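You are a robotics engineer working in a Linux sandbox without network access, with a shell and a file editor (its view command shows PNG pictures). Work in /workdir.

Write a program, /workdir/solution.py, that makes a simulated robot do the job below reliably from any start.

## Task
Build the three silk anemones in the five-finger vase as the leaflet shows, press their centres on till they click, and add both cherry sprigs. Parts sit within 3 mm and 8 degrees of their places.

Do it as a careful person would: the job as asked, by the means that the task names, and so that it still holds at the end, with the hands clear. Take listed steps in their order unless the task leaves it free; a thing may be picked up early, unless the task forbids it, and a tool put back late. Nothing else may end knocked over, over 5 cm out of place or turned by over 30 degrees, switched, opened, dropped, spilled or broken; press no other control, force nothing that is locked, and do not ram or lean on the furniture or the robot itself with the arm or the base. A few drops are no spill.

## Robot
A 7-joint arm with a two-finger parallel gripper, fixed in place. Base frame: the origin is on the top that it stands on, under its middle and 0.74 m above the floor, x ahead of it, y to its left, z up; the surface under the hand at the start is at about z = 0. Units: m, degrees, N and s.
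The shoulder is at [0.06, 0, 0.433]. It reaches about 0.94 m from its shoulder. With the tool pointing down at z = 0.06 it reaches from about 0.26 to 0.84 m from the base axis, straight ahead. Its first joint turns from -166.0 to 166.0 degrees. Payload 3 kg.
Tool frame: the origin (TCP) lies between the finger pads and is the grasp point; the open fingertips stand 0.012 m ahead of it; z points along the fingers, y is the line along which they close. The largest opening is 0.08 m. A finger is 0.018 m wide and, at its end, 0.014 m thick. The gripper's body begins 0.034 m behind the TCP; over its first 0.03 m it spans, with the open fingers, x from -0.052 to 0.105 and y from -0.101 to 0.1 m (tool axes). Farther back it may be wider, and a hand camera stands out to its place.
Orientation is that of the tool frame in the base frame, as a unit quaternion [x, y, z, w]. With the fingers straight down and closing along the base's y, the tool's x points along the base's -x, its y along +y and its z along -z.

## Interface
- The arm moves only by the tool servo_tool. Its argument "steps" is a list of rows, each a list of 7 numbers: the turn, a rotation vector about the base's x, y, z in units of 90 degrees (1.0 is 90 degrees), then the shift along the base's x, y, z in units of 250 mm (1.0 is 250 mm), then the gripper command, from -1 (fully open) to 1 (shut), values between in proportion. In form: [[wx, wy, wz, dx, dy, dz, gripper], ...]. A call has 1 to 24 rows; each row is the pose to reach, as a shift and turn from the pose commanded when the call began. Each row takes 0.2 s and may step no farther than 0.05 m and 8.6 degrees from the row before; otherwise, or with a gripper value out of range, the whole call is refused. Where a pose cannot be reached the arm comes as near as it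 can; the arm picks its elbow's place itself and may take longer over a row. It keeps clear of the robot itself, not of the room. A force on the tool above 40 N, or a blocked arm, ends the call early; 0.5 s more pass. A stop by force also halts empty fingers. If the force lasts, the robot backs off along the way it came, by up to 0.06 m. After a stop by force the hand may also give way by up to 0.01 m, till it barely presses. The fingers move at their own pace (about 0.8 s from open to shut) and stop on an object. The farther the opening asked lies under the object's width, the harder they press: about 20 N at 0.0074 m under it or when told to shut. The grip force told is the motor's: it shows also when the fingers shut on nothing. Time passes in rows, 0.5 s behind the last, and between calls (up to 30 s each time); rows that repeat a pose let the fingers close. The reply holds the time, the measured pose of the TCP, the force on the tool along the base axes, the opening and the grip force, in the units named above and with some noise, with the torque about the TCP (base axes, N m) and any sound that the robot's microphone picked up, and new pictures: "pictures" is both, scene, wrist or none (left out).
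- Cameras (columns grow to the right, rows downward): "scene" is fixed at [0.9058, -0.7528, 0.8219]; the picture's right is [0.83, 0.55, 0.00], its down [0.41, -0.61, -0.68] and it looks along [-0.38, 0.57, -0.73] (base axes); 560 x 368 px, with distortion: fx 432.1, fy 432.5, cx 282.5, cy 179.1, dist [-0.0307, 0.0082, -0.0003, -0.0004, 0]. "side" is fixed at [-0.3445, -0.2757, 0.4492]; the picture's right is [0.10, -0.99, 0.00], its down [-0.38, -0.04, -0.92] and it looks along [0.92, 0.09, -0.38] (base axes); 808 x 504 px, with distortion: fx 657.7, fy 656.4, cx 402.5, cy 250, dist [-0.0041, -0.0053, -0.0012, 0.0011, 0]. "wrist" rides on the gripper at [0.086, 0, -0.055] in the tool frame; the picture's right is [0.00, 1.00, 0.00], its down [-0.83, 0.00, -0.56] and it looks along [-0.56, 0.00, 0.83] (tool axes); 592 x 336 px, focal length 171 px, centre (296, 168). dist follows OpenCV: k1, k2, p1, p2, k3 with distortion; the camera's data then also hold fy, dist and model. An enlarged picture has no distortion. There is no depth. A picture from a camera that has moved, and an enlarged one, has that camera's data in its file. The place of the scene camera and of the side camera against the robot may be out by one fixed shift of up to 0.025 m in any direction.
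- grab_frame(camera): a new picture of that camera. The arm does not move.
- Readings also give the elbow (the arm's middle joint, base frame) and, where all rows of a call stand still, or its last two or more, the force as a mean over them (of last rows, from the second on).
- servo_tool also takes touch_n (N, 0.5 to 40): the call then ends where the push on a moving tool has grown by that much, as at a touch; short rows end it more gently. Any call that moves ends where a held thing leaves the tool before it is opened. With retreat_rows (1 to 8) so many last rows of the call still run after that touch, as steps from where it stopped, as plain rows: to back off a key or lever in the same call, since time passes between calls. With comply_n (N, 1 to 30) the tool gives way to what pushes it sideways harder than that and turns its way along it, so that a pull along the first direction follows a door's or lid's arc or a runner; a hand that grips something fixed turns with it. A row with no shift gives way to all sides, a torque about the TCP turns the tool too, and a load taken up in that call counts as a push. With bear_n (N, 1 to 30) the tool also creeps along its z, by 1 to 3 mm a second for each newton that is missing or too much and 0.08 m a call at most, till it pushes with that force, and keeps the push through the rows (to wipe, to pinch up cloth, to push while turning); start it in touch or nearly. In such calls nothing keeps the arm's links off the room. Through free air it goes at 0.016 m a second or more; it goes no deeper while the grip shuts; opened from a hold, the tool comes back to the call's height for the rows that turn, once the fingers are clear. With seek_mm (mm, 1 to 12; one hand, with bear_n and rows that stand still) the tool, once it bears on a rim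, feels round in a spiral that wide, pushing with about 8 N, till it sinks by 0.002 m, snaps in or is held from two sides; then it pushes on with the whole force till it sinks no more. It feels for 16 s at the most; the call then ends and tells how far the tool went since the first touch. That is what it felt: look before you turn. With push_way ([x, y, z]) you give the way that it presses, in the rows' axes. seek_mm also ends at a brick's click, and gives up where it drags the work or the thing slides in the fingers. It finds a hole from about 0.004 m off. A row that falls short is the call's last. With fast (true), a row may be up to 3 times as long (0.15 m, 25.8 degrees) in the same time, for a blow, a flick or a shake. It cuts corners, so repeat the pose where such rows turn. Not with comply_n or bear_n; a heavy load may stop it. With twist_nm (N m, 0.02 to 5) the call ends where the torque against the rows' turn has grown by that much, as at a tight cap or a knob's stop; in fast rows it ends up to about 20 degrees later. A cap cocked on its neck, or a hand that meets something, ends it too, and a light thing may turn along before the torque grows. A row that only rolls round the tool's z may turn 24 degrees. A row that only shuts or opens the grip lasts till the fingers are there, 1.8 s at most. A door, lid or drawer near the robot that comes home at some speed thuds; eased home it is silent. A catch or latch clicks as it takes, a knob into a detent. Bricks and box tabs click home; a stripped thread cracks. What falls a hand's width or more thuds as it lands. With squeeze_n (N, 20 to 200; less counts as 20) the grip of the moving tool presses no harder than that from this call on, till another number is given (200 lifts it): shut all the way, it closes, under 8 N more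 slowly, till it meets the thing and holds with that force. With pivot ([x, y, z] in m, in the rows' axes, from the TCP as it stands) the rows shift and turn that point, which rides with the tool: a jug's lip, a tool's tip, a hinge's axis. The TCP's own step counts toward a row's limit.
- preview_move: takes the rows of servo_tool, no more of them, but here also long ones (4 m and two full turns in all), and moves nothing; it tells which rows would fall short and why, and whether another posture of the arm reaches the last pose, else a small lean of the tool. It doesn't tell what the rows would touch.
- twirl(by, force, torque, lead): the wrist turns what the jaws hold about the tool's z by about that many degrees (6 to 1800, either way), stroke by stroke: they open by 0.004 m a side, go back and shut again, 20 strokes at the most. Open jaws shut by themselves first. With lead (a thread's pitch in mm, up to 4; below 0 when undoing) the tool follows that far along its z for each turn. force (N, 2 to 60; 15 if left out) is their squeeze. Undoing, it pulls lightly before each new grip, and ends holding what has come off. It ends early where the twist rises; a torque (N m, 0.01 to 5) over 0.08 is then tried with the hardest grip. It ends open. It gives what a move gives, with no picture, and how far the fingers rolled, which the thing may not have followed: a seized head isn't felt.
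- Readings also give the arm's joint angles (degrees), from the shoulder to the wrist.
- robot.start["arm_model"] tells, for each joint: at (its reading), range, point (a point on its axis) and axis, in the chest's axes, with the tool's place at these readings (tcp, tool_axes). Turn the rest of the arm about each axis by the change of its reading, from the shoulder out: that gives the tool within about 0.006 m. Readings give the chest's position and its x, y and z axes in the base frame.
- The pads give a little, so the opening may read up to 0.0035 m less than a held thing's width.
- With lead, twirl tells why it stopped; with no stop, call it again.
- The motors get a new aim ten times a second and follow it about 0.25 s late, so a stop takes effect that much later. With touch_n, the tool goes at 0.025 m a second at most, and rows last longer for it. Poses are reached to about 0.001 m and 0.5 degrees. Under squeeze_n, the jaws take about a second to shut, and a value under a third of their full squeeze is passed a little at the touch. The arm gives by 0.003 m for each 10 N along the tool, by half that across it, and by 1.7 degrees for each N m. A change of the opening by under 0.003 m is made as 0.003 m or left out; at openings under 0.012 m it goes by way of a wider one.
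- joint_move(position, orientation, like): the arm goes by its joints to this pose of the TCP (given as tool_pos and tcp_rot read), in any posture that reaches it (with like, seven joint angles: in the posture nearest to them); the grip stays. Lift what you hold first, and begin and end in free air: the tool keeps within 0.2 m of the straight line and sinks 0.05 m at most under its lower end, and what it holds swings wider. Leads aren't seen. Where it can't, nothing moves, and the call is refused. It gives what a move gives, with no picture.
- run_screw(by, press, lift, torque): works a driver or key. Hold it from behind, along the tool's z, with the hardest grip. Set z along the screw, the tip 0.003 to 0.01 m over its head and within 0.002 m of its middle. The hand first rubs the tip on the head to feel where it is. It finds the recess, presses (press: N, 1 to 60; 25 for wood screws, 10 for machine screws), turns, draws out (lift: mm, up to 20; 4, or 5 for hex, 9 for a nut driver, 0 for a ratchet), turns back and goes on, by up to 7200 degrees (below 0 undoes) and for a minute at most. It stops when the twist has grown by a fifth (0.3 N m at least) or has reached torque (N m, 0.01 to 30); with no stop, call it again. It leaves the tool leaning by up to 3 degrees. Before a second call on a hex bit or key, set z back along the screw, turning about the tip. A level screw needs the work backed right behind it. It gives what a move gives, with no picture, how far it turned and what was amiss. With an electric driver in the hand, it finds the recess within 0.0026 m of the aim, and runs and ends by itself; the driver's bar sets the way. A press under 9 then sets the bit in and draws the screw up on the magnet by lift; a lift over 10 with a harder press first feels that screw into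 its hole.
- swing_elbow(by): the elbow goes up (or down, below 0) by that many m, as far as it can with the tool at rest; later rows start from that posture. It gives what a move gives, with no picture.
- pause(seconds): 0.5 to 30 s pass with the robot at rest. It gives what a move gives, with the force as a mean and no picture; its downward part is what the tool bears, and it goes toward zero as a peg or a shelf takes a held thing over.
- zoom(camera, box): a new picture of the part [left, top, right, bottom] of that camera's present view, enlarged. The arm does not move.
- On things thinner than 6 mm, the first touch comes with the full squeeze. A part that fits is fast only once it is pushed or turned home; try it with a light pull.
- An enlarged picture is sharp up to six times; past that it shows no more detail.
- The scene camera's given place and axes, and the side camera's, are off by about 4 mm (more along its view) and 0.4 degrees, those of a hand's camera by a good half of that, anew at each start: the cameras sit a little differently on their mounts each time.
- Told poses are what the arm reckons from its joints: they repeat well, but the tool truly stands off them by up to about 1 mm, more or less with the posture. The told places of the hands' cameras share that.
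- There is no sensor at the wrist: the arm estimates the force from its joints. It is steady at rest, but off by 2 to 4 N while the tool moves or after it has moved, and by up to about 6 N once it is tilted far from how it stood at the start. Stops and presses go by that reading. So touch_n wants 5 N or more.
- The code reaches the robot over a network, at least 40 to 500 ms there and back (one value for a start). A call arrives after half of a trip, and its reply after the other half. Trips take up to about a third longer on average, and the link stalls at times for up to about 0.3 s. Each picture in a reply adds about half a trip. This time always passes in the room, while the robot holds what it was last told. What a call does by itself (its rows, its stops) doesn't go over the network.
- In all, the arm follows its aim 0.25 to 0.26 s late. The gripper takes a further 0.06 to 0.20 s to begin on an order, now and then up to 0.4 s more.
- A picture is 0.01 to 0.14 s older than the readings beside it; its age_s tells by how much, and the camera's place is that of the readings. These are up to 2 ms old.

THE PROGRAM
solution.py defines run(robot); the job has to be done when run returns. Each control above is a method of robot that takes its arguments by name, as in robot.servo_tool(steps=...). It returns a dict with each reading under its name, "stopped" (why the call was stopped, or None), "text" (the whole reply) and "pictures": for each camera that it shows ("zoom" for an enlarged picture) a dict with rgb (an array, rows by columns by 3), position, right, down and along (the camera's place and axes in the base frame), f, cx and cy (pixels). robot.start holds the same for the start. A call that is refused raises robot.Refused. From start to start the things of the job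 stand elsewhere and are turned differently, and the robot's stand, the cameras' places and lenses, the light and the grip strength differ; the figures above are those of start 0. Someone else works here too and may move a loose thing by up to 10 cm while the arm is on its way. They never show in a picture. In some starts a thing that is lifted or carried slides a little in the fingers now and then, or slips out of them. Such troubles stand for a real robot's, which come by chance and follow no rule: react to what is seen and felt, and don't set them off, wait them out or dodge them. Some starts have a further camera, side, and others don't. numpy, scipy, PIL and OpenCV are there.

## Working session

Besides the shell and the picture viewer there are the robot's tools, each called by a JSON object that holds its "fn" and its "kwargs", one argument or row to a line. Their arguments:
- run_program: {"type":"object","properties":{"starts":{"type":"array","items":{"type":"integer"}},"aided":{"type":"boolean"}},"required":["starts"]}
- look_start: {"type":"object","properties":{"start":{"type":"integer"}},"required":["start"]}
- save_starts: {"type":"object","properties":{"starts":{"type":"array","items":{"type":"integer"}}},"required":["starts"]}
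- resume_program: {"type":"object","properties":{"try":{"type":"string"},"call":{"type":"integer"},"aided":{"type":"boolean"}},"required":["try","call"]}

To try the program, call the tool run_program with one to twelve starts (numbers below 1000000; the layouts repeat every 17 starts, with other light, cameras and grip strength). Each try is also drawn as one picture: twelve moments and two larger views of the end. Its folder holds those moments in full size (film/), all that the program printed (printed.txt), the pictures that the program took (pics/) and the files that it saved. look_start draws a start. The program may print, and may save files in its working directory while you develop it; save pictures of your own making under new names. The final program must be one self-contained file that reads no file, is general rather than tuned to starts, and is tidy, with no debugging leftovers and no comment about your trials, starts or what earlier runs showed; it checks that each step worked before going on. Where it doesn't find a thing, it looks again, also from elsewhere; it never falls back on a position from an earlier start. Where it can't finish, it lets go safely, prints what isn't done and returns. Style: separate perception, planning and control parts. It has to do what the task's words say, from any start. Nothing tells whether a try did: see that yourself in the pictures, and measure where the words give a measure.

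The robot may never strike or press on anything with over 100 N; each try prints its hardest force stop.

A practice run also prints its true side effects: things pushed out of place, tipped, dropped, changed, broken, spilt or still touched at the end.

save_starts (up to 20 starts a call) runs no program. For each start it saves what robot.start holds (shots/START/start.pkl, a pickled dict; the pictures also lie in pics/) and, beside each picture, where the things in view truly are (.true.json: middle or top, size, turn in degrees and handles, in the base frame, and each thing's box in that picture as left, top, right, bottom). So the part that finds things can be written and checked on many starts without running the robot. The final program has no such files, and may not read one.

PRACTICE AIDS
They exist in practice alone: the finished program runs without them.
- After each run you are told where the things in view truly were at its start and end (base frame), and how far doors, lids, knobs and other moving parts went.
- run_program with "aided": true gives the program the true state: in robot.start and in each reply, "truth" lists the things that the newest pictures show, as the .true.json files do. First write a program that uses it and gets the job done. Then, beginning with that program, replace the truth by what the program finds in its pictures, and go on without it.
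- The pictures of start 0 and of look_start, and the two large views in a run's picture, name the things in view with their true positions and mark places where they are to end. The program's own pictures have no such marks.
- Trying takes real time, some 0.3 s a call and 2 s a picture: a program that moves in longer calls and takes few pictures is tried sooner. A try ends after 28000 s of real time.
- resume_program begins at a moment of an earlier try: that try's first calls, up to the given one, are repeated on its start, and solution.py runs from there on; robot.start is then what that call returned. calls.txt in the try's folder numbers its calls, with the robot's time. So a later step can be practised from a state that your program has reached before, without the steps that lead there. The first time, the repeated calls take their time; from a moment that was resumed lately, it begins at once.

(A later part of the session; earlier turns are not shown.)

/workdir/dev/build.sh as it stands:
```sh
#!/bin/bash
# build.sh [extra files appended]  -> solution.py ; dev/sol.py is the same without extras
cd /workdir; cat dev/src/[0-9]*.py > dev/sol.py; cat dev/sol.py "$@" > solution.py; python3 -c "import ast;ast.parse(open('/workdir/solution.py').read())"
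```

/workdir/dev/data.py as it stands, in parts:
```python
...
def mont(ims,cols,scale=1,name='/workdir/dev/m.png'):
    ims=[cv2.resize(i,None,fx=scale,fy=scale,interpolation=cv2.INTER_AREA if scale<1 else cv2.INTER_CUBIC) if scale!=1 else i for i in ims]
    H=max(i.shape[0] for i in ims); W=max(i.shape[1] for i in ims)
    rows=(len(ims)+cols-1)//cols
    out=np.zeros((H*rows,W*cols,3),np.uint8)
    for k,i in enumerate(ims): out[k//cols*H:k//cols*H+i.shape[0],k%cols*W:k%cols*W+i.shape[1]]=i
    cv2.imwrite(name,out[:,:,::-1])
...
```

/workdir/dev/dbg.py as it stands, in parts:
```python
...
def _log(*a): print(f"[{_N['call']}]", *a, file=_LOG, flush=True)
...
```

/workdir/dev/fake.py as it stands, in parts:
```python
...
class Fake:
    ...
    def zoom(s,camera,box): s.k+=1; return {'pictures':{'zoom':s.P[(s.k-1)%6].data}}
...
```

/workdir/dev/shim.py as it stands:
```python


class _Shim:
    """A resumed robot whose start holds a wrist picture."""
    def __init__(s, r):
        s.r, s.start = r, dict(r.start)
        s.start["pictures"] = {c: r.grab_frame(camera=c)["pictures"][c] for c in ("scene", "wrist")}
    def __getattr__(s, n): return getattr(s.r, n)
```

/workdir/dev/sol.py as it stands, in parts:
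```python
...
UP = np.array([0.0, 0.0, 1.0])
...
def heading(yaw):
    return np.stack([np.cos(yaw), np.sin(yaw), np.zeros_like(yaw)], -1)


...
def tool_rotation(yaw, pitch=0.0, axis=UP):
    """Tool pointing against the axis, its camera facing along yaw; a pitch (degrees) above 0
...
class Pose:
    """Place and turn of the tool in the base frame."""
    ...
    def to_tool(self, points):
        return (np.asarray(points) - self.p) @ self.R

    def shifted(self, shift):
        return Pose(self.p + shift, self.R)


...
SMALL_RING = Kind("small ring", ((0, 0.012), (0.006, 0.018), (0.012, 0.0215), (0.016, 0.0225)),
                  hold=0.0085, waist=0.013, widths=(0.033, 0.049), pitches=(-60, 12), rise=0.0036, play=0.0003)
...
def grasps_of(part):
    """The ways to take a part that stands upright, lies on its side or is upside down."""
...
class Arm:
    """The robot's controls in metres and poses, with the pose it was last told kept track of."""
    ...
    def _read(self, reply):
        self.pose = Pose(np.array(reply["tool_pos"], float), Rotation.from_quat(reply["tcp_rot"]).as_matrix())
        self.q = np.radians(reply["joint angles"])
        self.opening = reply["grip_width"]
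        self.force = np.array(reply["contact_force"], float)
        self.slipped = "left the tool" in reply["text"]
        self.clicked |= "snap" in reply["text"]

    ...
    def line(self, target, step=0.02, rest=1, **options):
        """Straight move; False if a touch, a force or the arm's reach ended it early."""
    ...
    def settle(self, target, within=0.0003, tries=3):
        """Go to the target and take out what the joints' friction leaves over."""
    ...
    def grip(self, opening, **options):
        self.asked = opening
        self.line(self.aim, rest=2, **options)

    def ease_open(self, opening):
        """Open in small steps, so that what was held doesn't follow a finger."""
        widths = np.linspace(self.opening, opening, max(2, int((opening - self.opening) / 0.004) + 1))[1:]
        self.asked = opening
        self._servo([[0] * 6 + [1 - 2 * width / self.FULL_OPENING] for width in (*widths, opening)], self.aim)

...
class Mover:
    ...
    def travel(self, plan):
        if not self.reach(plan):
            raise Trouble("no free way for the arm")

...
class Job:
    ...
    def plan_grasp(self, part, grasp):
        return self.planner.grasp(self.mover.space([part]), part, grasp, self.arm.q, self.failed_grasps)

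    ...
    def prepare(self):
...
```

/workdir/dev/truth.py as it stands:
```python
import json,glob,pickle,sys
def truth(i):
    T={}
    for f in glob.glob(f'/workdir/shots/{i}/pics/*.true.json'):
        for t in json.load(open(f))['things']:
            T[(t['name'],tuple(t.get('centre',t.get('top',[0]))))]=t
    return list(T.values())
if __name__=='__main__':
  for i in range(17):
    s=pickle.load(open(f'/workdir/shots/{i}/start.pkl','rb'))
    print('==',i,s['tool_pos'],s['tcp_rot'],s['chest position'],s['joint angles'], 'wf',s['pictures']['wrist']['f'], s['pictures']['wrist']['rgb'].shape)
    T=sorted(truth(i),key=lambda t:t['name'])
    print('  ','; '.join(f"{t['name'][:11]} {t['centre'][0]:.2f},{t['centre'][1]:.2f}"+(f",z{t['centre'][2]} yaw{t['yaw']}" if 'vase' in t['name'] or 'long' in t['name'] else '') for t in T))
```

```bash
cd /workdir; cat > dev/exp.py <<'E'

def _exp(robot):
    arm = Arm(_Shim(robot)); arm.asked = 0.0
    def say(tag):
        r = robot.zoom(camera="wrist", box=[196, 60, 396, 173]); T = r['truth']
        near = lambda key: min((o for o in T if key in o['name']), key=lambda o: np.linalg.norm((np.array(o['centre']) - arm.pose.p)))
        _log(tag, 'w %.1f p' % (arm.opening * 1e3), arm.pose.p * 1e3, 'F', arm.force, arm.pose.to_tool(np.array(near('small petal')['centre'])) * 1e3, r.get('gripper_force'))
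        cv2.imwrite(f"e{tag}.png", np.asarray(r['pictures']['zoom']['rgb'])[:, :, ::-1])
    say('0'); arm._read(robot.pause(seconds=5)); say('1')
    for k in range(2, 8):
        arm.line(arm.aim.shifted(np.array([-0.015, 0, 0.035]))); say(str(k))
_runjob = _exp
E
dev/build.sh dev/dbg.py dev/shim.py dev/exp.py; sed -n 300,306p runs/047_start89/calls.txt
```

```text
300 421.1 s servo_tool
301 422.7 s servo_tool
302 424.6 s servo_tool
303 427.3 s joint_move
304 428.5 s servo_tool
305 429.8 s joint_move
306 429.9 s zoom
```

{"fn": "resume_program", "kwargs": {
  "try": "047_start89",
  "call": 302,
  "aided": true
}}

```text
start 89: the program ran to its end; ended at 440 s after 17 calls; force stops 0; side effects: none; picture: runs/048_start89/film.png
truly, at the start (base frame, m): five-finger vase middle [0.524, 0.069, 0.04], turned -89.0 degrees; short flower stem middle [0.234, 0.014, 0.065], turned 0.0 degrees; calyx middle [0.334, 0.136, 0.005], turned -132.0 degrees; large petal ring middle [0.53, -0.134, 0.009], turned 62.0 degrees; small petal ring middle [0.797, 0.07, 0.008], turned -19.0 degrees; long flower stem middle [0.366, 0.014, 0.083], turned 0.0 degrees; calyx middle [0.401, -0.047, 0.005], turned 44.0 degrees; large petal ring middle [0.741, -0.072, 0.009], turned -73.0 degrees; small petal ring middle [0.635, -0.186, 0.008], turned -16.0 degrees; short flower stem middle [0.278, 0.014, 0.065], turned 0.0 degrees; calyx middle [0.242, -0.127, 0.005], turned 87.0 degrees; large petal ring middle [0.884, -0.168, 0.009], turned -155.0 degrees; small petal ring middle [0.866, 0.02, 0.008], turned -88.0 degrees; cherry blossom sprig middle [0.41, 0.014, 0.063], turned 0.0 degrees; cherry blossom sprig middle [0.322, 0.014, 0.063], turned 0.0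 degrees; flower centre middle [0.391, -0.098, 0.01], turned 17.0 degrees
truly, at the end (base frame, m): five-finger vase middle [0.524, 0.069, 0.04], turned -89.0 degrees; short flower stem middle [0.523, 0.162, 0.106], turned -28.0 degrees; large petal ring middle [0.525, -0.038, 0.155], turned 51.0 degrees; small petal ring middle [0.525, -0.039, 0.158], turned -46.0 degrees; long flower stem middle [0.524, 0.069, 0.126], turned -16.0 degrees; calyx middle [0.524, 0.069, 0.182], turned -26.0 degrees; large petal ring middle [0.523, 0.07, 0.196], turned -63.0 degrees; small petal ring middle [0.635, -0.186, 0.008], turned -16.0 degrees; short flower stem middle [0.525, -0.023, 0.106], turned 8.0 degrees; calyx middle [0.523, 0.173, 0.142], turned 120.0 degrees; large petal ring middle [0.524, 0.177, 0.156], turned -96.0 degrees; small petal ring middle [0.796, 0.013, 0.008], turned -169.0 degrees; cherry blossom sprig middle [0.41, 0.014, 0.063], turned 0.0 degrees; cherry blossom sprig middle [0.322, 0.014, 0.063], turned 0.0 degrees; flower centre middle [0.391, -0.098, 0.01], turned 17.0 degrees; flower centre middle [0.275, -0.079, 0.01], turned 143.0 degrees
```

```bash
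cd /workdir/runs; cat 048_start89/log.txt | sed 's/array//g; s/  */ /g' | cut -c1-220
```

```text
[2] 0 w 44.6 p [858.1 19.5 67.4] F [ 0.8 -2. 1.8] [-5. -0.53 13.5 ] None
[3] 1 w 44.6 p [858. 19.5 67.2] F [ 0.7 -2. 1.8] [-4.84 -0.53 13.35] None
[4] 2 w 44.6 p [842.9 19.8 102.1] F [ 0.6 -1. 0.9] [-5.05 -0.23 14.23] None
[5] 3 w 43.2 p [828.6 19.5 137.2] F [ 0.6 -0.5 0.9] [-3.86 0.47 14.77] None
[6] 4 w 43.2 p [813.2 19.8 172.4] F [ 1.4 -0.1 0.5] [-3.56 -0.23 15.09] None
[7] 5 w 43.2 p [798.4 19.4 207. ] F [ 0. -1.9 1.2] [-3.61 -0.63 14.65] None
[8] ~ heard: thud | stopped in row 3: the held thing left the tool; the commanded pose is now the measured one F [ 0.6 -2. 0.1]
[8] 6 w 20.5 p [783.4 19.1 242. ] F [ 0.6 -2. 0.1] [-68.77 6.56 224.01] None
[9] 7 w 0.0 p [768.4 19.6 277.1] F [ 0. -1.7 0.8] [-66.78 6.6 262.14] None
```

```bash
cd /workdir; cat > dev/exp.py <<'E'

def _exp(robot):
    arm = Arm(_Shim(robot)); arm.asked = 0.0
    def say(tag):
        r = robot.zoom(camera="wrist", box=[176, 40, 416, 176]); T = r['truth']
        near = lambda key: min((o for o in T if key in o['name']), key=lambda o: np.linalg.norm((np.array(o['centre']) - arm.pose.p)))
        _log(tag, 'w %.1f z %.1f' % (arm.opening * 1e3, arm.pose.p[2] * 1e3), *[arm.pose.to_tool(np.array(near(k)['centre'])) * 1e3 for k in ('small petal', 'large petal')])
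        cv2.imwrite(f"p{tag}.png", np.asarray(r['pictures']['zoom']['rgb'])[:, :, ::-1])
    say('0'); w = arm.opening
    arm.grip(w + 0.007); say('1')
    arm.grip(w + 0.001); say('2')
    arm.line(arm.aim.shifted(UP * 0.008), step=0.004); say('3')
    arm.line(arm.aim.shifted(UP * 0.03), step=0.01); say('4')
    arm.grip(w - 0.003); say('5')
    arm.grip(0.0); say('6')
_runjob = _exp
E
dev/build.sh dev/dbg.py dev/shim.py dev/exp.py
```

```text
(no output)
```

{"fn": "resume_program", "kwargs": {
  "try": "047_start94",
  "call": 348,
  "aided": true
}}

```text
start 94: the program ran to its end; ended at 481 s after 15 calls; force stops 0; side effects: none; picture: runs/049_start94/film.png
truly, at the start (base frame, m): five-finger vase middle [0.439, -0.241, 0.04], turned -9.0 degrees; short flower stem middle [0.092, -0.161, 0.065], turned -1.0 degrees; calyx middle [0.285, -0.36, 0.005], turned 35.0 degrees; large petal ring middle [0.672, -0.285, 0.009], turned 131.0 degrees; small petal ring middle [0.796, -0.104, 0.008], turned 151.0 degrees; long flower stem middle [0.224, -0.163, 0.083], turned -1.0 degrees; calyx middle [0.284, -0.303, 0.005], turned 5.0 degrees; large petal ring middle [0.79, -0.262, 0.009], turned -111.0 degrees; small petal ring middle [0.576, -0.402, 0.008], turned -72.0 degrees; short flower stem middle [0.136, -0.161, 0.065], turned -1.0 degrees; calyx middle [0.339, -0.116, 0.005], turned 26.0 degrees; large petal ring middle [0.393, -0.367, 0.009], turned -87.0 degrees; small petal ring middle [0.423, -0.075, 0.008], turned -43.0 degrees; cherry blossom sprig middle [0.268, -0.164, 0.063], turned -1.0 degrees; cherry blossom sprig middle [0.18, -0.162, 0.063], turned -1.0 degrees; flower centre middle [0.233, -0.03, 0.01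], turned -40.0 degrees
truly, at the end (base frame, m): five-finger vase middle [0.439, -0.241, 0.04], turned -9.0 degrees; short flower stem middle [0.53, -0.256, 0.106], turned 41.0 degrees; calyx middle [0.337, -0.224, 0.142], turned 95.0 degrees; large petal ring middle [0.545, -0.258, 0.156], turned 88.0 degrees; small petal ring middle [0.545, -0.258, 0.159], turned 109.0 degrees; long flower stem middle [0.439, -0.241, 0.126], turned -2.0 degrees; calyx middle [0.541, -0.258, 0.142], turned 27.0 degrees; large petal ring middle [0.438, -0.241, 0.196], turned -132.0 degrees; small petal ring middle [0.438, -0.241, 0.199], turned -41.0 degrees; short flower stem middle [0.348, -0.226, 0.106], turned 8.0 degrees; calyx middle [0.439, -0.241, 0.182], turned 36.0 degrees; large petal ring middle [0.333, -0.223, 0.156], turned -49.0 degrees; small petal ring middle [0.332, -0.223, 0.158], turned -68.0 degrees; cherry blossom sprig middle [0.268, -0.164, 0.063], turned -1.0 degrees; cherry blossom sprig middle [0.18, -0.162, 0.063], turned -1.0 degrees; flower centre middle [0.233, -0.03, 0.01], turned -40.0 degrees
```

{"fn": "resume_program", "kwargs": {
  "try": "047_start89",
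  "call": 416,
  "aided": true
}}

```text
start 89: the program ran to its end; ended at 606 s after 15 calls; force stops 0; side effects: fl white outer is still touched; fl white inner is still touched; picture: runs/050_start89/film.png
truly, at the start (base frame, m): five-finger vase middle [0.524, 0.069, 0.04], turned -89.0 degrees; short flower stem middle [0.234, 0.014, 0.065], turned 0.0 degrees; calyx middle [0.334, 0.136, 0.005], turned -132.0 degrees; large petal ring middle [0.53, -0.134, 0.009], turned 62.0 degrees; small petal ring middle [0.797, 0.07, 0.008], turned -19.0 degrees; long flower stem middle [0.366, 0.014, 0.083], turned 0.0 degrees; calyx middle [0.401, -0.047, 0.005], turned 44.0 degrees; large petal ring middle [0.741, -0.072, 0.009], turned -73.0 degrees; small petal ring middle [0.635, -0.186, 0.008], turned -16.0 degrees; short flower stem middle [0.278, 0.014, 0.065], turned 0.0 degrees; calyx middle [0.242, -0.127, 0.005], turned 87.0 degrees; large petal ring middle [0.884, -0.168, 0.009], turned -155.0 degrees; small petal ring middle [0.866, 0.02, 0.008], turned -88.0 degrees; cherry blossom sprig middle [0.41, 0.014, 0.063], turned 0.0 degrees; cherry blossom sprig middle [0.322, 0.014, 0.063], turned 0.0 degrees; flower centre middle [0.391, -0.098, 0.01], turned 17.0 degrees
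truly, at the end (base frame, m): five-finger vase middle [0.524, 0.069, 0.04], turned -89.0 degrees; short flower stem middle [0.522, 0.162, 0.106], turned -28.0 degrees; calyx middle [0.525, -0.034, 0.142], turned 167.0 degrees; large petal ring middle [0.525, -0.038, 0.155], turned 51.0 degrees; small petal ring middle [0.525, -0.039, 0.158], turned -46.0 degrees; long flower stem middle [0.523, 0.069, 0.126], turned -31.0 degrees; calyx middle [0.523, 0.069, 0.182], turned -35.0 degrees; large petal ring middle [0.524, 0.071, 0.229], turned -70.0 degrees; small petal ring middle [0.524, 0.071, 0.238], turned -32.0 degrees; short flower stem middle [0.525, -0.023, 0.106], turned 8.0 degrees; calyx middle [0.522, 0.174, 0.142], turned 120.0 degrees; large petal ring middle [0.523, 0.177, 0.155], turned -96.0 degrees; small petal ring middle [0.795, -0.061, 0.008], turned 20.0 degrees; cherry blossom sprig middle [0.41, 0.014, 0.063], turned 0.0 degrees; cherry blossom sprig middle [0.322, 0.014, 0.063], turned 0.0 degrees; flower centre middle [0.391, -0.098, 0.01], turned 17.0 degrees
```

```bash
cd /workdir/runs; cat 049_*/log.txt 050_*/log.txt | sed 's/array//g; s/  */ /g' | cut -c1-220; cd ../dev; python3 -c "
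from data import *
mont([cv2.imread(glob.glob(f'../runs/{r}_*/p{k}.png')[0])[:,:,::-1] for r in ('049','050') for k in (2,4,6)],3,0.6)"
```

```text
[2] ~ 3.26 times; it has an f, cx and cy of its own F [-0.1 0.9 0.3]
[2] 0 w 44.6 z 220.2 [-3.86 0.18 12.72] [-5.78 0.28 23.55]
[3] 1 w 51.5 z 220.3 [-4.16 -2.97 13.81] [-5.91 -2.88 23.66]
[4] 2 w 45.5 z 220.2 [-5.16 0.22 20.61] [-5.69 0.24 23.57]
[5] 3 w 45.5 z 228.2 [-6.14 -0.29 28.57] [-6.67 -0.27 31.52]
[6] 4 w 45.5 z 257.8 [-11.93 0. 57.6 ] [-12.46 0.03 60.56]
[7] 5 w 41.5 z 257.8 [-11.9 0.1 57.61] [-12.42 0.12 60.56]
[8] 6 w 0.0 z 257.8 [-11.9 0.1 57.61] [-12.42 0.12 60.56]
[2] ~ 3.25 times; it has an f, cx and cy of its own F [ 1.8 -0.7 4.7]
[2] 0 w 42.9 z 217.7 [ 0.62 0.02 11.79] [ 0.75 1.22 20.71]
[3] 1 w 50.2 z 217.1 [ 0.07 2.91 16.86] [ 0.35 4.26 19.71]
[4] 2 w 46.9 z 218.2 [-1. 1.9 16.1] [-1.44 4.71 20.78]
[5] 3 w 46.2 z 225.4 [-1.18 1.28 17.4 ] [-1.62 4.1 22.07]
[6] 4 w 45.9 z 254.8 [-0.72 1.73 16.73] [-1.59 3.03 24.64]
[7] 5 w 45.5 z 254.7 [-1.55 1.72 16.64] [-1.43 2.91 25.56]
[8] 6 w 44.9 z 254.6 [-1.55 1.71 16.54] [-1.43 2.9 25.46]
```

View /workdir/dev/m.png

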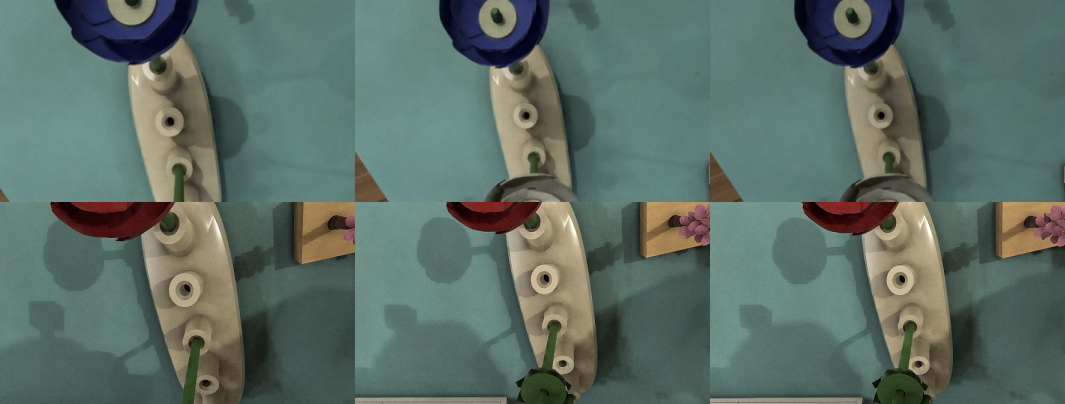

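```bash
cd /workdir; ls runs/047_start92/state00*; cat > dev/exp.py <<'E'

CASES = [(p, h) for p, a in ((0, .012), (-10, .0107), (-20, .0102), (-30, .0103), (-40, .0115)) for h in (0.0063, 0.0075, a)]
OPEN, ZREST, N = 0.061, 0.0095, 22
def _exp(robot):
    j = Job(_Shim(robot)); j.prepare(); arm = j.arm; rnd = np.random.default_rng(2)
    ring = min((p for p in j.scene.loose if p.kind is SMALL_RING), key=lambda p: np.linalg.norm(p.spot.foot[:2] - (0.673, -0.132)))
    c0 = ring.spot.foot.copy(); yaw0 = np.arctan2(-c0[1], -c0[0])
    def at(c, yaw, pitch, hold, dx=0.0):
        R = tool_rotation(yaw0 + np.radians(yaw), pitch); a = np.radians(pitch)
        return Pose(c * [1, 1, 0] + UP * (hold + 0.012 * np.cos(a) + 0.009 * abs(np.sin(a))) + heading(yaw0 + np.radians(yaw)) * dx, R)
    def where():
        r = robot.zoom(camera="wrist", box=[150, 20, 450, 190])
        return min((np.array(o['centre']) for o in r['truth'] if 'small petal' in o['name']), key=lambda c: np.linalg.norm((c - arm.pose.p)[:2]))
    g = grasps_of(ring)[0]; g.turns = tool_rotation(np.array([yaw0]), 0); arm.grip(OPEN); j.mover.travel(j.plan_grasp(ring, g)); c = where(); _log(np.degrees(arm.q))
    for k0, (pitch, hold) in enumerate(CASES):
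        out = []
        for yaw in np.linspace(-35, 35, N)[::1 - 2 * (k0 % 2)]:
            h = hold + rnd.uniform(-0.0005, 0.0005)
            if np.linalg.norm(c[:2] - arm.pose.p[:2]) > 0.004 or yaw * yaw > 1200: arm.line(at(c, yaw, pitch, 0.025))
            arm.settle(at(c, yaw, pitch, h, rnd.normal(0, 0.0004)), tries=1)
            arm.grip(0.0); w = arm.opening
            arm.line(arm.aim.shifted(UP * 0.02), rest=0); arm.line(at(c0, yaw, pitch, h + 0.003)); c = where()
            arm.ease_open(OPEN); c2 = where(); d = np.linalg.norm((c2 - c)[:2]) * 1e3
            if d > 3 or c2[2] > ZREST or w < 0.04: out.append(f"{yaw:.0f}/{w*1e3:.1f}:{d:.0f}" + '^' * int(c2[2] > ZREST))
            for k in range(6):
                if d < 4 and c2[2] < ZREST: break
                arm.line(at(c0, yaw, pitch, 0.002), step=0.003); arm.grip(0.08); arm.line(arm.aim.shifted(UP * 0.025)); c2 = where()
                if c2[2] < ZREST: arm.line(at(c2, yaw, pitch, 0.03)); arm.grip(OPEN); break
                arm.grip(OPEN); out.append('!')
            c = c2
        _log('SCAN', pitch, hold, *out)
_runjob = _exp
E
cd dev; python3 mkres.py 047_start92 $(ls ../runs/047_start92/state00* | head -1 | sed 's/.*state0*//; s/.pkl//') 0 dev/exp.py
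```

```text
runs/047_start92/state0023.pkl
runs/047_start92/state0047.pkl
runs/047_start92/state0076.pkl
```

```bash
cd /workdir; ls runs | tail -5; wc -l dev/src/*.py; cat dev/exp.py
```

```text
047_start95
047_start96
048_start89
049_start94
050_start89
    12 dev/src/00_head.py
   113 dev/src/10_geometry.py
   188 dev/src/15_things.py
   129 dev/src/20_pictures.py
   229 dev/src/22_survey.py
   249 dev/src/24_fit.py
   355 dev/src/26_parts.py
   405 dev/src/30_kinematics.py
   241 dev/src/34_plans.py
   140 dev/src/40_control.py
    71 dev/src/42_mover.py
   220 dev/src/46_lookout.py
   346 dev/src/50_task.py
  2698 total

CASES = [(p, h) for p, a in ((0, .012), (-10, .0107), (-20, .0102), (-30, .0103), (-40, .0115)) for h in (0.0063, 0.0075, a)]
OPEN, ZREST, N = 0.061, 0.0095, 22
def _exp(robot):
    j = Job(_Shim(robot)); j.prepare(); arm = j.arm; rnd = np.random.default_rng(2)
    ring = min((p for p in j.scene.loose if p.kind is SMALL_RING), key=lambda p: np.linalg.norm(p.spot.foot[:2] - (0.673, -0.132)))
    c0 = ring.spot.foot.copy(); yaw0 = np.arctan2(-c0[1], -c0[0])
    def at(c, yaw, pitch, hold, dx=0.0):
        R = tool_rotation(yaw0 + np.radians(yaw), pitch); a = np.radians(pitch)
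        return Pose(c * [1, 1, 0] + UP * (hold + 0.012 * np.cos(a) + 0.009 * abs(np.sin(a))) + heading(yaw0 + np.radians(yaw)) * dx, R)
    def where():
        r = robot.zoom(camera="wrist", box=[150, 20, 450, 190])
        return min((np.array(o['centre']) for o in r['truth'] if 'small petal' in o['name']), key=lambda c: np.linalg.norm((c - arm.pose.p)[:2]))
    g = grasps_of(ring)[0]; g.turns = tool_rotation(np.array([yaw0]), 0); arm.grip(OPEN); j.mover.travel(j.plan_grasp(ring, g)); c = where(); _log(np.degrees(arm.q))
    for k0, (pitch, hold) in enumerate(CASES):
        out = []
        for yaw in np.linspace(-35, 35, N)[::1 - 2 * (k0 % 2)]:
            h = hold + rnd.uniform(-0.0005, 0.0005)
            if np.linalg.norm(c[:2] - arm.pose.p[:2]) > 0.004 or yaw * yaw > 1200: arm.line(at(c, yaw, pitch, 0.025))
            arm.settle(at(c, yaw, pitch, h, rnd.normal(0, 0.0004)), tries=1)
            arm.grip(0.0); w = arm.opening
            arm.line(arm.aim.shifted(UP * 0.02), rest=0); arm.line(at(c0, yaw, pitch, h + 0.003)); c = where()
            arm.ease_open(OPEN); c2 = where(); d = np.linalg.norm((c2 - c)[:2]) * 1e3
            if d > 3 or c2[2] > ZREST or w < 0.04: out.append(f"{yaw:.0f}/{w*1e3:.1f}:{d:.0f}" + '^' * int(c2[2] > ZREST))
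            for k in range(6):
                if d < 4 and c2[2] < ZREST: break
                arm.line(at(c0, yaw, pitch, 0.002), step=0.003); arm.grip(0.08); arm.line(arm.aim.shifted(UP * 0.025)); c2 = where()
                if c2[2] < ZREST: arm.line(at(c2, yaw, pitch, 0.03)); arm.grip(OPEN); break
                arm.grip(OPEN); out.append('!')
            c = c2
        _log('SCAN', pitch, hold, *out)
_runjob = _exp
```

```bash
cd /workdir; cat dev/src/50_task.py
```

```text
# ======================================================================================
# The job
# ======================================================================================

@dataclass(frozen=True)
class Step:
    tube: int
    kind: Kind
    colour: str

    def __str__(self):
        return f"{Part(self.kind, self.colour, None)} for tube {self.tube + 1}"


FLOWERS = {0: "red", 4: "blue", 2: "white"}    # tube and colour; the tall middle one is dressed last
STEPS = ([Step(2, LONG_STEM, "green"), Step(0, SHORT_STEM, "green"), Step(4, SHORT_STEM, "green")]
         + [Step(tube, kind, colour or petals)
            for kind, colour in ((CALYX, "green"), (LARGE_RING, None), (SMALL_RING, None), (CENTRE, "dark"))
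            for tube, petals in FLOWERS.items()]
         + [Step(1, SPRIG, "pink"), Step(3, SPRIG, "pink")])


class Job:
    ATTEMPTS = 12

    def __init__(self, robot):
        self.first_pictures = [Picture(data) for data in robot.start["pictures"].values()]
        self.scene = Scene()
        self.mover = Mover(robot, self.scene)
        self.arm, self.planner, self.lookout = self.mover.arm, self.mover.planner, Lookout(self.mover)
        self.todo = list(STEPS)
        self.failed_grasps, self.failed_placings = [], []    # the tool's rotations that didn't work in this step

    # ---- picking up ----

    def restock(self, kind, colour, near=None):
        """Find the parts of this sort that are still needed but not known."""
        needed = sum(step.kind is kind and step.colour == colour and not self.placed(step) for step in self.todo)
        for _ in range(needed):
            if len(self.scene.stock(kind, colour)) >= needed or not self.lookout.find(kind, colour, near):
                break

    def plan_grasp(self, part, grasp):
        return self.planner.grasp(self.mover.space([part]), part, grasp, self.arm.q, self.failed_grasps)

    def choose(self, step, parts):
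        """The part, its spot in the hand and the plan that serve best for both taking and placing."""
        best, placings = (np.inf, None, None, None), {}
        for part, grasp in sorted(((part, grasp) for part in parts for grasp in grasps_of(part)),
                                  key=lambda option: abs(pitch_of(option[1].held))):
            pitch = round(pitch_of(grasp.held))
            cost = abs(pitch) * 0.05
            if cost >= best[0] or not step.kind.pitches[0] <= pitch <= step.kind.pitches[1]:
                continue
            if pitch not in placings:
                placings[pitch] = self.plan_placing(step.tube, step.kind, grasp.held)
            cost += placings[pitch].cost if placings[pitch] else np.inf
            plan = cost < best[0] and self.plan_grasp(part, grasp)
            if plan and cost + plan.cost < best[0]:
                best = (cost + plan.cost, part, grasp.held, plan)
        return best[1:]

    def pick(self, part, held, plan):
        arm, mover, kind = self.arm, self.mover, part.kind
        self.failed_grasps.append(plan.work.R)
        arm.grip(open_width(kind))
        mover.travel(plan)
        self.lookout.measure(part, 0.012)
        back = plan.ready.p - plan.work.p
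        grasp = pose_holding(held, part.spot, plan.work.R)
        arm.line(grasp.shifted(back * 0.6), rest=0)
        try:
            if not arm.line(grasp, touch_n=8):
                raise Missing(part, part.middle) if arm.touched else Trouble(f"the arm doesn't reach the {part}")
            self.lookout.measure(part, 0.004)
            arm.settle(pose_holding(held, part.spot, plan.work.R))
            arm.grip(0.0)
            if not kind.widths[0] < arm.opening < kind.widths[1]:
                arm.grip(open_width(kind))
                raise Missing(part, part.middle)
            mover.part, mover.held = part, part.spot.in_tool(arm.pose)
            self.scene.loose.remove(part)
            self.failed_grasps.pop()
        finally:
            arm.line(arm.aim.shifted(back), step=0.01)
        mover.check_hold()

    def set_down(self):
        """Leave the held part on a free place of the table; returns that place."""
        arm, mover, part, held = self.arm, self.mover, self.mover.part, self.mover.held
        plan = self.planner.setting_down(mover.space(), self.scene.table, part.kind, held, arm.q)
        mover.travel(plan)
        self.failed_grasps.append(plan.work.R)
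        for _ in range(5):
            arm.line(plan.work, touch_n=6)
            place = held.in_base(arm.pose).at(part.kind.height / 2)
            mover.let_go()
            if part.kind in RINGS:    # the table pushes off a rim that clings to a pad
                arm.line(plan.work.shifted(UP * (lowest_height(UP @ plan.work.R) - plan.work.p[2])), step=0.003)
                arm.grip(Arm.FULL_OPENING)
            arm.line(plan.ready)
            if not mover.catches(part, held):
                return place
        raise Trouble(f"the {part} doesn't leave the fingers")

    def shift(self, parts):
        """Move one of the parts to where, or turn it so that, it can be taken better."""
        for part, grasp in ((part, grasp) for ways in (grasps_of, edge_grasps_of)
                            for part in parts for grasp in ways(part)):
            plan = self.plan_grasp(part, grasp)
            if plan:
                self.pick(part, grasp.held, plan)
                return self.restock(part.kind, part.colour, self.set_down())
        raise Trouble(f"the {parts[0]} is out of the hand's reach")

    def clear_tight_places(self):
        """Move away the parts that the growing flowers would shut in."""
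        for part in [part for part in self.scene.loose if not part.sunk]:
            later = replace(self.scene, loose=[], stacks=[[] for _ in self.scene.stacks])
            for step in STEPS[:max(i for i, step in enumerate(STEPS) if step.kind is part.kind)]:
                later.stacks[step.tube].append(Part(step.kind, step.colour, later.seat(step.tube, step.kind)))
            space = Space(self.mover.kin, later.spheres(), later.walls())
            if not any(self.planner.grasp(space, part, grasp, self.arm.q) for grasp in grasps_of(part)):
                try:
                    self.shift([part])
                except Trouble as trouble:
                    self.mend(trouble)

    def take(self, step):
        """Get a part into the hand so that it can be put in place, or at least nearer to that."""
        if not self.scene.stock(step.kind, step.colour):
            self.restock(step.kind, step.colour)
        parts = self.scene.stock(step.kind, step.colour)
        if not parts:
            raise Lost("it isn't to be seen")
        part, held, plan = self.choose(step, parts)
        if plan:
            self.pick(part, held, plan)
        else:
            self.shift(parts)

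    # ---- putting in place ----

    def placed(self, step):
        return any(part.kind is step.kind for part in self.scene.stacks[step.tube])

    def plan_placing(self, tube, kind, held, squeeze=0.0):
        scene, entry = self.scene, self.scene.entry(tube)
        home = (entry.foot - scene.seat(tube, kind).foot) @ entry.axis
        return self.planner.placing(self.mover.space(scene.stacks[tube][:1]), kind, held, entry,
                                    (least_depth(kind), home), self.arm.q, self.failed_placings, squeeze)

    def bring(self, tube):
        """Carry the held part over its place; the depth that it may go to, None if it can't be made out."""
        mover = self.mover
        for _ in range(4):
            plan, entry = self.plan_placing(tube, mover.part.kind, mover.held, 0.003), self.scene.entry(tube)
            if plan is None:
                raise Trouble(f"no way to put the {mover.part} in place")
            depth = (entry.foot - plan.work.to_base(mover.held.foot)) @ entry.axis
            mover.travel(plan)
            moved = self.lookout.measure_held()
            if moved is None or moved < 0.004:
                return None if moved is None else depth
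        return None

    def insert(self, tube, entry, depth, wary):
        """Lower the held part into the tube or onto the pin; whether it went far enough.

        When wary, the hand looks at the part on the way and backs out if it has moved in the fingers.
        """
        arm, mover, least = self.arm, self.mover, least_depth(self.mover.part.kind)

        def reached():
            mover.check_hold()
            return (entry.foot - arm.pose.to_base(mover.held.foot)) @ entry.axis

        def sound():
            return not wary or self.lookout.still_holds(tube, reached())
        level = pose_holding(mover.held, entry, arm.pose.R)
        above = level.shifted(entry.axis * ((arm.pose.p - level.p) @ entry.axis))
        near = level.shifted(entry.axis * 0.003)
        arm.line(above, rest=0)
        if not arm.line(near, step=0.005, touch_n=8):
            if reached() < -0.004 and arm.touched:
                mover.held = Spot(mover.held.at(reached()), mover.held.axis)
        elif arm.settle(near) and sound():
            bottom = arm.aim.shifted(-entry.axis * (0.003 + depth))
            for _ in range(2):
                arm.line(bottom, step=0.004, touch_n=8)
                if not least < reached() < depth - 0.003:
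                    break
            _log("DEPTH", mover.part, tube, round(reached() * 1000, 1), round(depth * 1000, 1))
            if reached() > least - 0.0015 and sound():
                return True
        arm.line(above)
        mover.check_hold()
        return False

    def seated(self, step):
        """The step's part as it would sit home."""
        sunk = Vase.DEPTH - Vase.FUNNEL_DEPTH if step.kind in RODS else 0.0
        return Part(step.kind, step.colour, self.scene.seat(step.tube, step.kind), sunk)

    def release(self, step):
        """Let the part drop home and draw back; False if it has stayed in the fingers.

        A ring with some way to drop is only loosened at first: if it clings to a pad, opening would prise it off.
        """
        arm, mover, part, held = self.arm, self.mover, self.seated(step), self.mover.held
        above = arm.aim.shifted(part.spot.axis * HOVER)
        if step.kind in RINGS and (held.in_base(arm.pose).foot - part.spot.foot) @ part.spot.axis > 0.004:
            arm.grip(arm.opening + 0.007)
            if self.lookout.sees_clinging(step.tube):
                arm.grip(0.0)
                arm.line(above, step=0.005)
                mover.check_hold()
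                return False
        mover.let_go()
        arm.line(above, step=0.015)
        if self.lookout.sees_home(step.tube, part):
            self.scene.stacks[step.tube].append(part)
            return True
        if not mover.catches(part, held):
            raise Missing(part, part.spot.foot)
        return False

    def place(self, step):
        unseen = 0
        for attempt in range(6):
            depth = self.bring(step.tube)
            entry = None if depth is None else self.lookout.measure_entry(step.tube)
            if entry and self.insert(step.tube, entry, depth, attempt < 4):
                if self.release(step):
                    return
                if step.kind in RINGS:
                    break
            self.failed_placings.append(self.arm.pose.R)
            unseen += depth is not None and entry is None
            if unseen == 2:
                raise VaseMoved("the vase isn't where it was")
        raise Trouble(f"the {self.mover.part} doesn't go on")

    def press(self, tube):
        """Press the centre on till it clicks."""
        arm, stack = self.arm, self.scene.stacks[tube]
        centre, axis = stack[-1], stack[-1].spot.axis
        arm.grip(0.0)
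        plan = self.planner.pressing(self.mover.space([stack[0], centre]),
                                     Spot(centre.spot.at(CENTRE.height), axis), arm.q)
        self.mover.travel(plan)
        arm.line(plan.work.shifted(axis * 0.008))
        for force in (12, 16, 20, 25):
            arm.line(plan.work.shifted(-axis * 0.012), step=0.003, touch_n=force)
            _log("PRESS", force, ((arm.pose.p - plan.work.p) @ axis * 1000).round(2))
            if arm.clicked:
                break
        arm.line(plan.ready)
        if not arm.clicked:
            raise Missing(stack.pop(), centre.spot.foot)

    # ---- the order of the work ----

    def mend(self, trouble, step=None):
        """Bring the scene and the hand into a state from which the work can go on."""
        scene, part = self.scene, self.mover.part
        if isinstance(trouble, VaseMoved):
            self.lookout.look_again(doubt_vase=True)
        elif part is not None:
            self.restock(part.kind, part.colour, self.set_down())
        elif isinstance(trouble, Missing):
            if trouble.part in scene.loose:
                scene.loose.remove(trouble.part)
            elif step and np.linalg.norm((trouble.near - scene.entry(step.tube).foot)[:2]) < 0.06:
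                part = self.seated(step)
                scene.stacks[step.tube].append(part)
                if not self.lookout.sees_home(step.tube, part, from_sides=True):
                    scene.stacks[step.tube].pop()
            self.restock(trouble.part.kind, trouble.part.colour, trouble.near)

    def do_step(self, step):
        """Returns None when the step is done, else what kept it from being done."""
        trouble, self.failed_grasps, self.failed_placings, self.arm.clicked = None, [], [], False
        for _ in range(self.ATTEMPTS):
            try:
                if trouble:
                    self.mend(trouble, step)
                    trouble = None
                if not self.placed(step) and self.mover.part is None:
                    self.take(step)
                if self.mover.part is not None:
                    self.place(step)
                if self.placed(step):
                    if step.kind is CENTRE and not self.arm.clicked:
                        self.press(step.tube)
                    return None
            except Lost as lost:
                return lost
            except Trouble as new:
                trouble = new
        return trouble or Trouble("it can't be taken so that it would go on")

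    def empty_hand(self):
        """Put down whatever the hand still holds: on a free place, else gently on what lies under it."""
        arm = self.arm
        try:
            if self.mover.part is not None:
                self.set_down()
        except Trouble:
            if self.mover.part is not None:
                start = arm.aim
                arm.line(start.shifted(UP * (0.02 - start.p[2])), touch_n=6)
                self.mover.let_go()
                arm.line(start)

    def prepare(self):
        self.lookout.survey(self.first_pictures)
        try:
            for step in STEPS:
                self.restock(step.kind, step.colour)
            self.clear_tight_places()
        except Trouble:
            self.empty_hand()

    def run(self):
        try:
            self.prepare()
        except Trouble as trouble:
            return print(f"Nothing is done: {trouble}.")
        spoilt = set()
        for step in STEPS:
            trouble = "the part under it is lacking" if step.tube in spoilt else self.do_step(step)
            self.todo.remove(step)
            if trouble:
                spoilt.add(step.tube)
                self.empty_hand()
                print(f"Not done: the {step}: {trouble}.")
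        self.mover.rise(0.3)
        if not spoilt:
            print("Done: three anemones and two sprigs stand in the vase.")


def run(robot):
    Job(robot).run()
```

{"fn": "resume_program", "kwargs": {
  "try": "047_start92",
  "call": 23,
  "aided": true
}}

```text
start 92: the program ran to its end; ended at 38 s after 3 calls; force stops 0; side effects: none; picture: runs/051_start92/film.png
truly, at the start (base frame, m): five-finger vase middle [0.379, -0.204, 0.04], turned 11.0 degrees; short flower stem middle [0.028, -0.207, 0.065], turned 5.0 degrees; calyx middle [0.217, -0.377, 0.005], turned 62.0 degrees; large petal ring middle [0.55, -0.301, 0.009], turned 158.0 degrees; small petal ring middle [0.43, -0.317, 0.008], turned -92.0 degrees; long flower stem middle [0.159, -0.195, 0.083], turned 5.0 degrees; calyx middle [0.532, -0.215, 0.005], turned 90.0 degrees; large petal ring middle [0.819, -0.333, 0.009], turned 98.0 degrees; small petal ring middle [0.709, -0.339, 0.008], turned -122.0 degrees; short flower stem middle [0.071, -0.203, 0.065], turned 5.0 degrees; calyx middle [0.228, -0.303, 0.005], turned -101.0 degrees; large petal ring middle [0.456, -0.09, 0.009], turned -132.0 degrees; small petal ring middle [0.673, -0.132, 0.008], turned 64.0 degrees; cherry blossom sprig middle [0.203, -0.191, 0.063], turned 5.0 degrees; cherry blossom sprig middle [0.115, -0.199, 0.063], turned 5.0 degrees; flower centre middle [0.234, -0.064, 0.01], turned 138.0 degrees
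truly, at the end (base frame, m): five-finger vase middle [0.379, -0.204, 0.04], turned 11.0 degrees; short flower stem middle [0.028, -0.207, 0.065], turned 5.0 degrees; calyx middle [0.217, -0.377, 0.005], turned 62.0 degrees; large petal ring middle [0.55, -0.301, 0.009], turned 158.0 degrees; small petal ring middle [0.43, -0.317, 0.008], turned -92.0 degrees; long flower stem middle [0.159, -0.195, 0.083], turned 5.0 degrees; calyx middle [0.532, -0.215, 0.005], turned 90.0 degrees; large petal ring middle [0.819, -0.333, 0.009], turned 98.0 degrees; small petal ring middle [0.709, -0.339, 0.008], turned -122.0 degrees; short flower stem middle [0.071, -0.203, 0.065], turned 5.0 degrees; calyx middle [0.228, -0.303, 0.005], turned -101.0 degrees; large petal ring middle [0.456, -0.09, 0.009], turned -132.0 degrees; small petal ring middle [0.673, -0.132, 0.008], turned 64.0 degrees; cherry blossom sprig middle [0.203, -0.191, 0.063], turned 5.0 degrees; cherry blossom sprig middle [0.115, -0.199, 0.063], turned 5.0 degrees; flower centre middle [0.234, -0.064, 0.01], turned 138.0 degrees
EXC y for the arm")
<run_path>.Trouble: no free way for the arm
```

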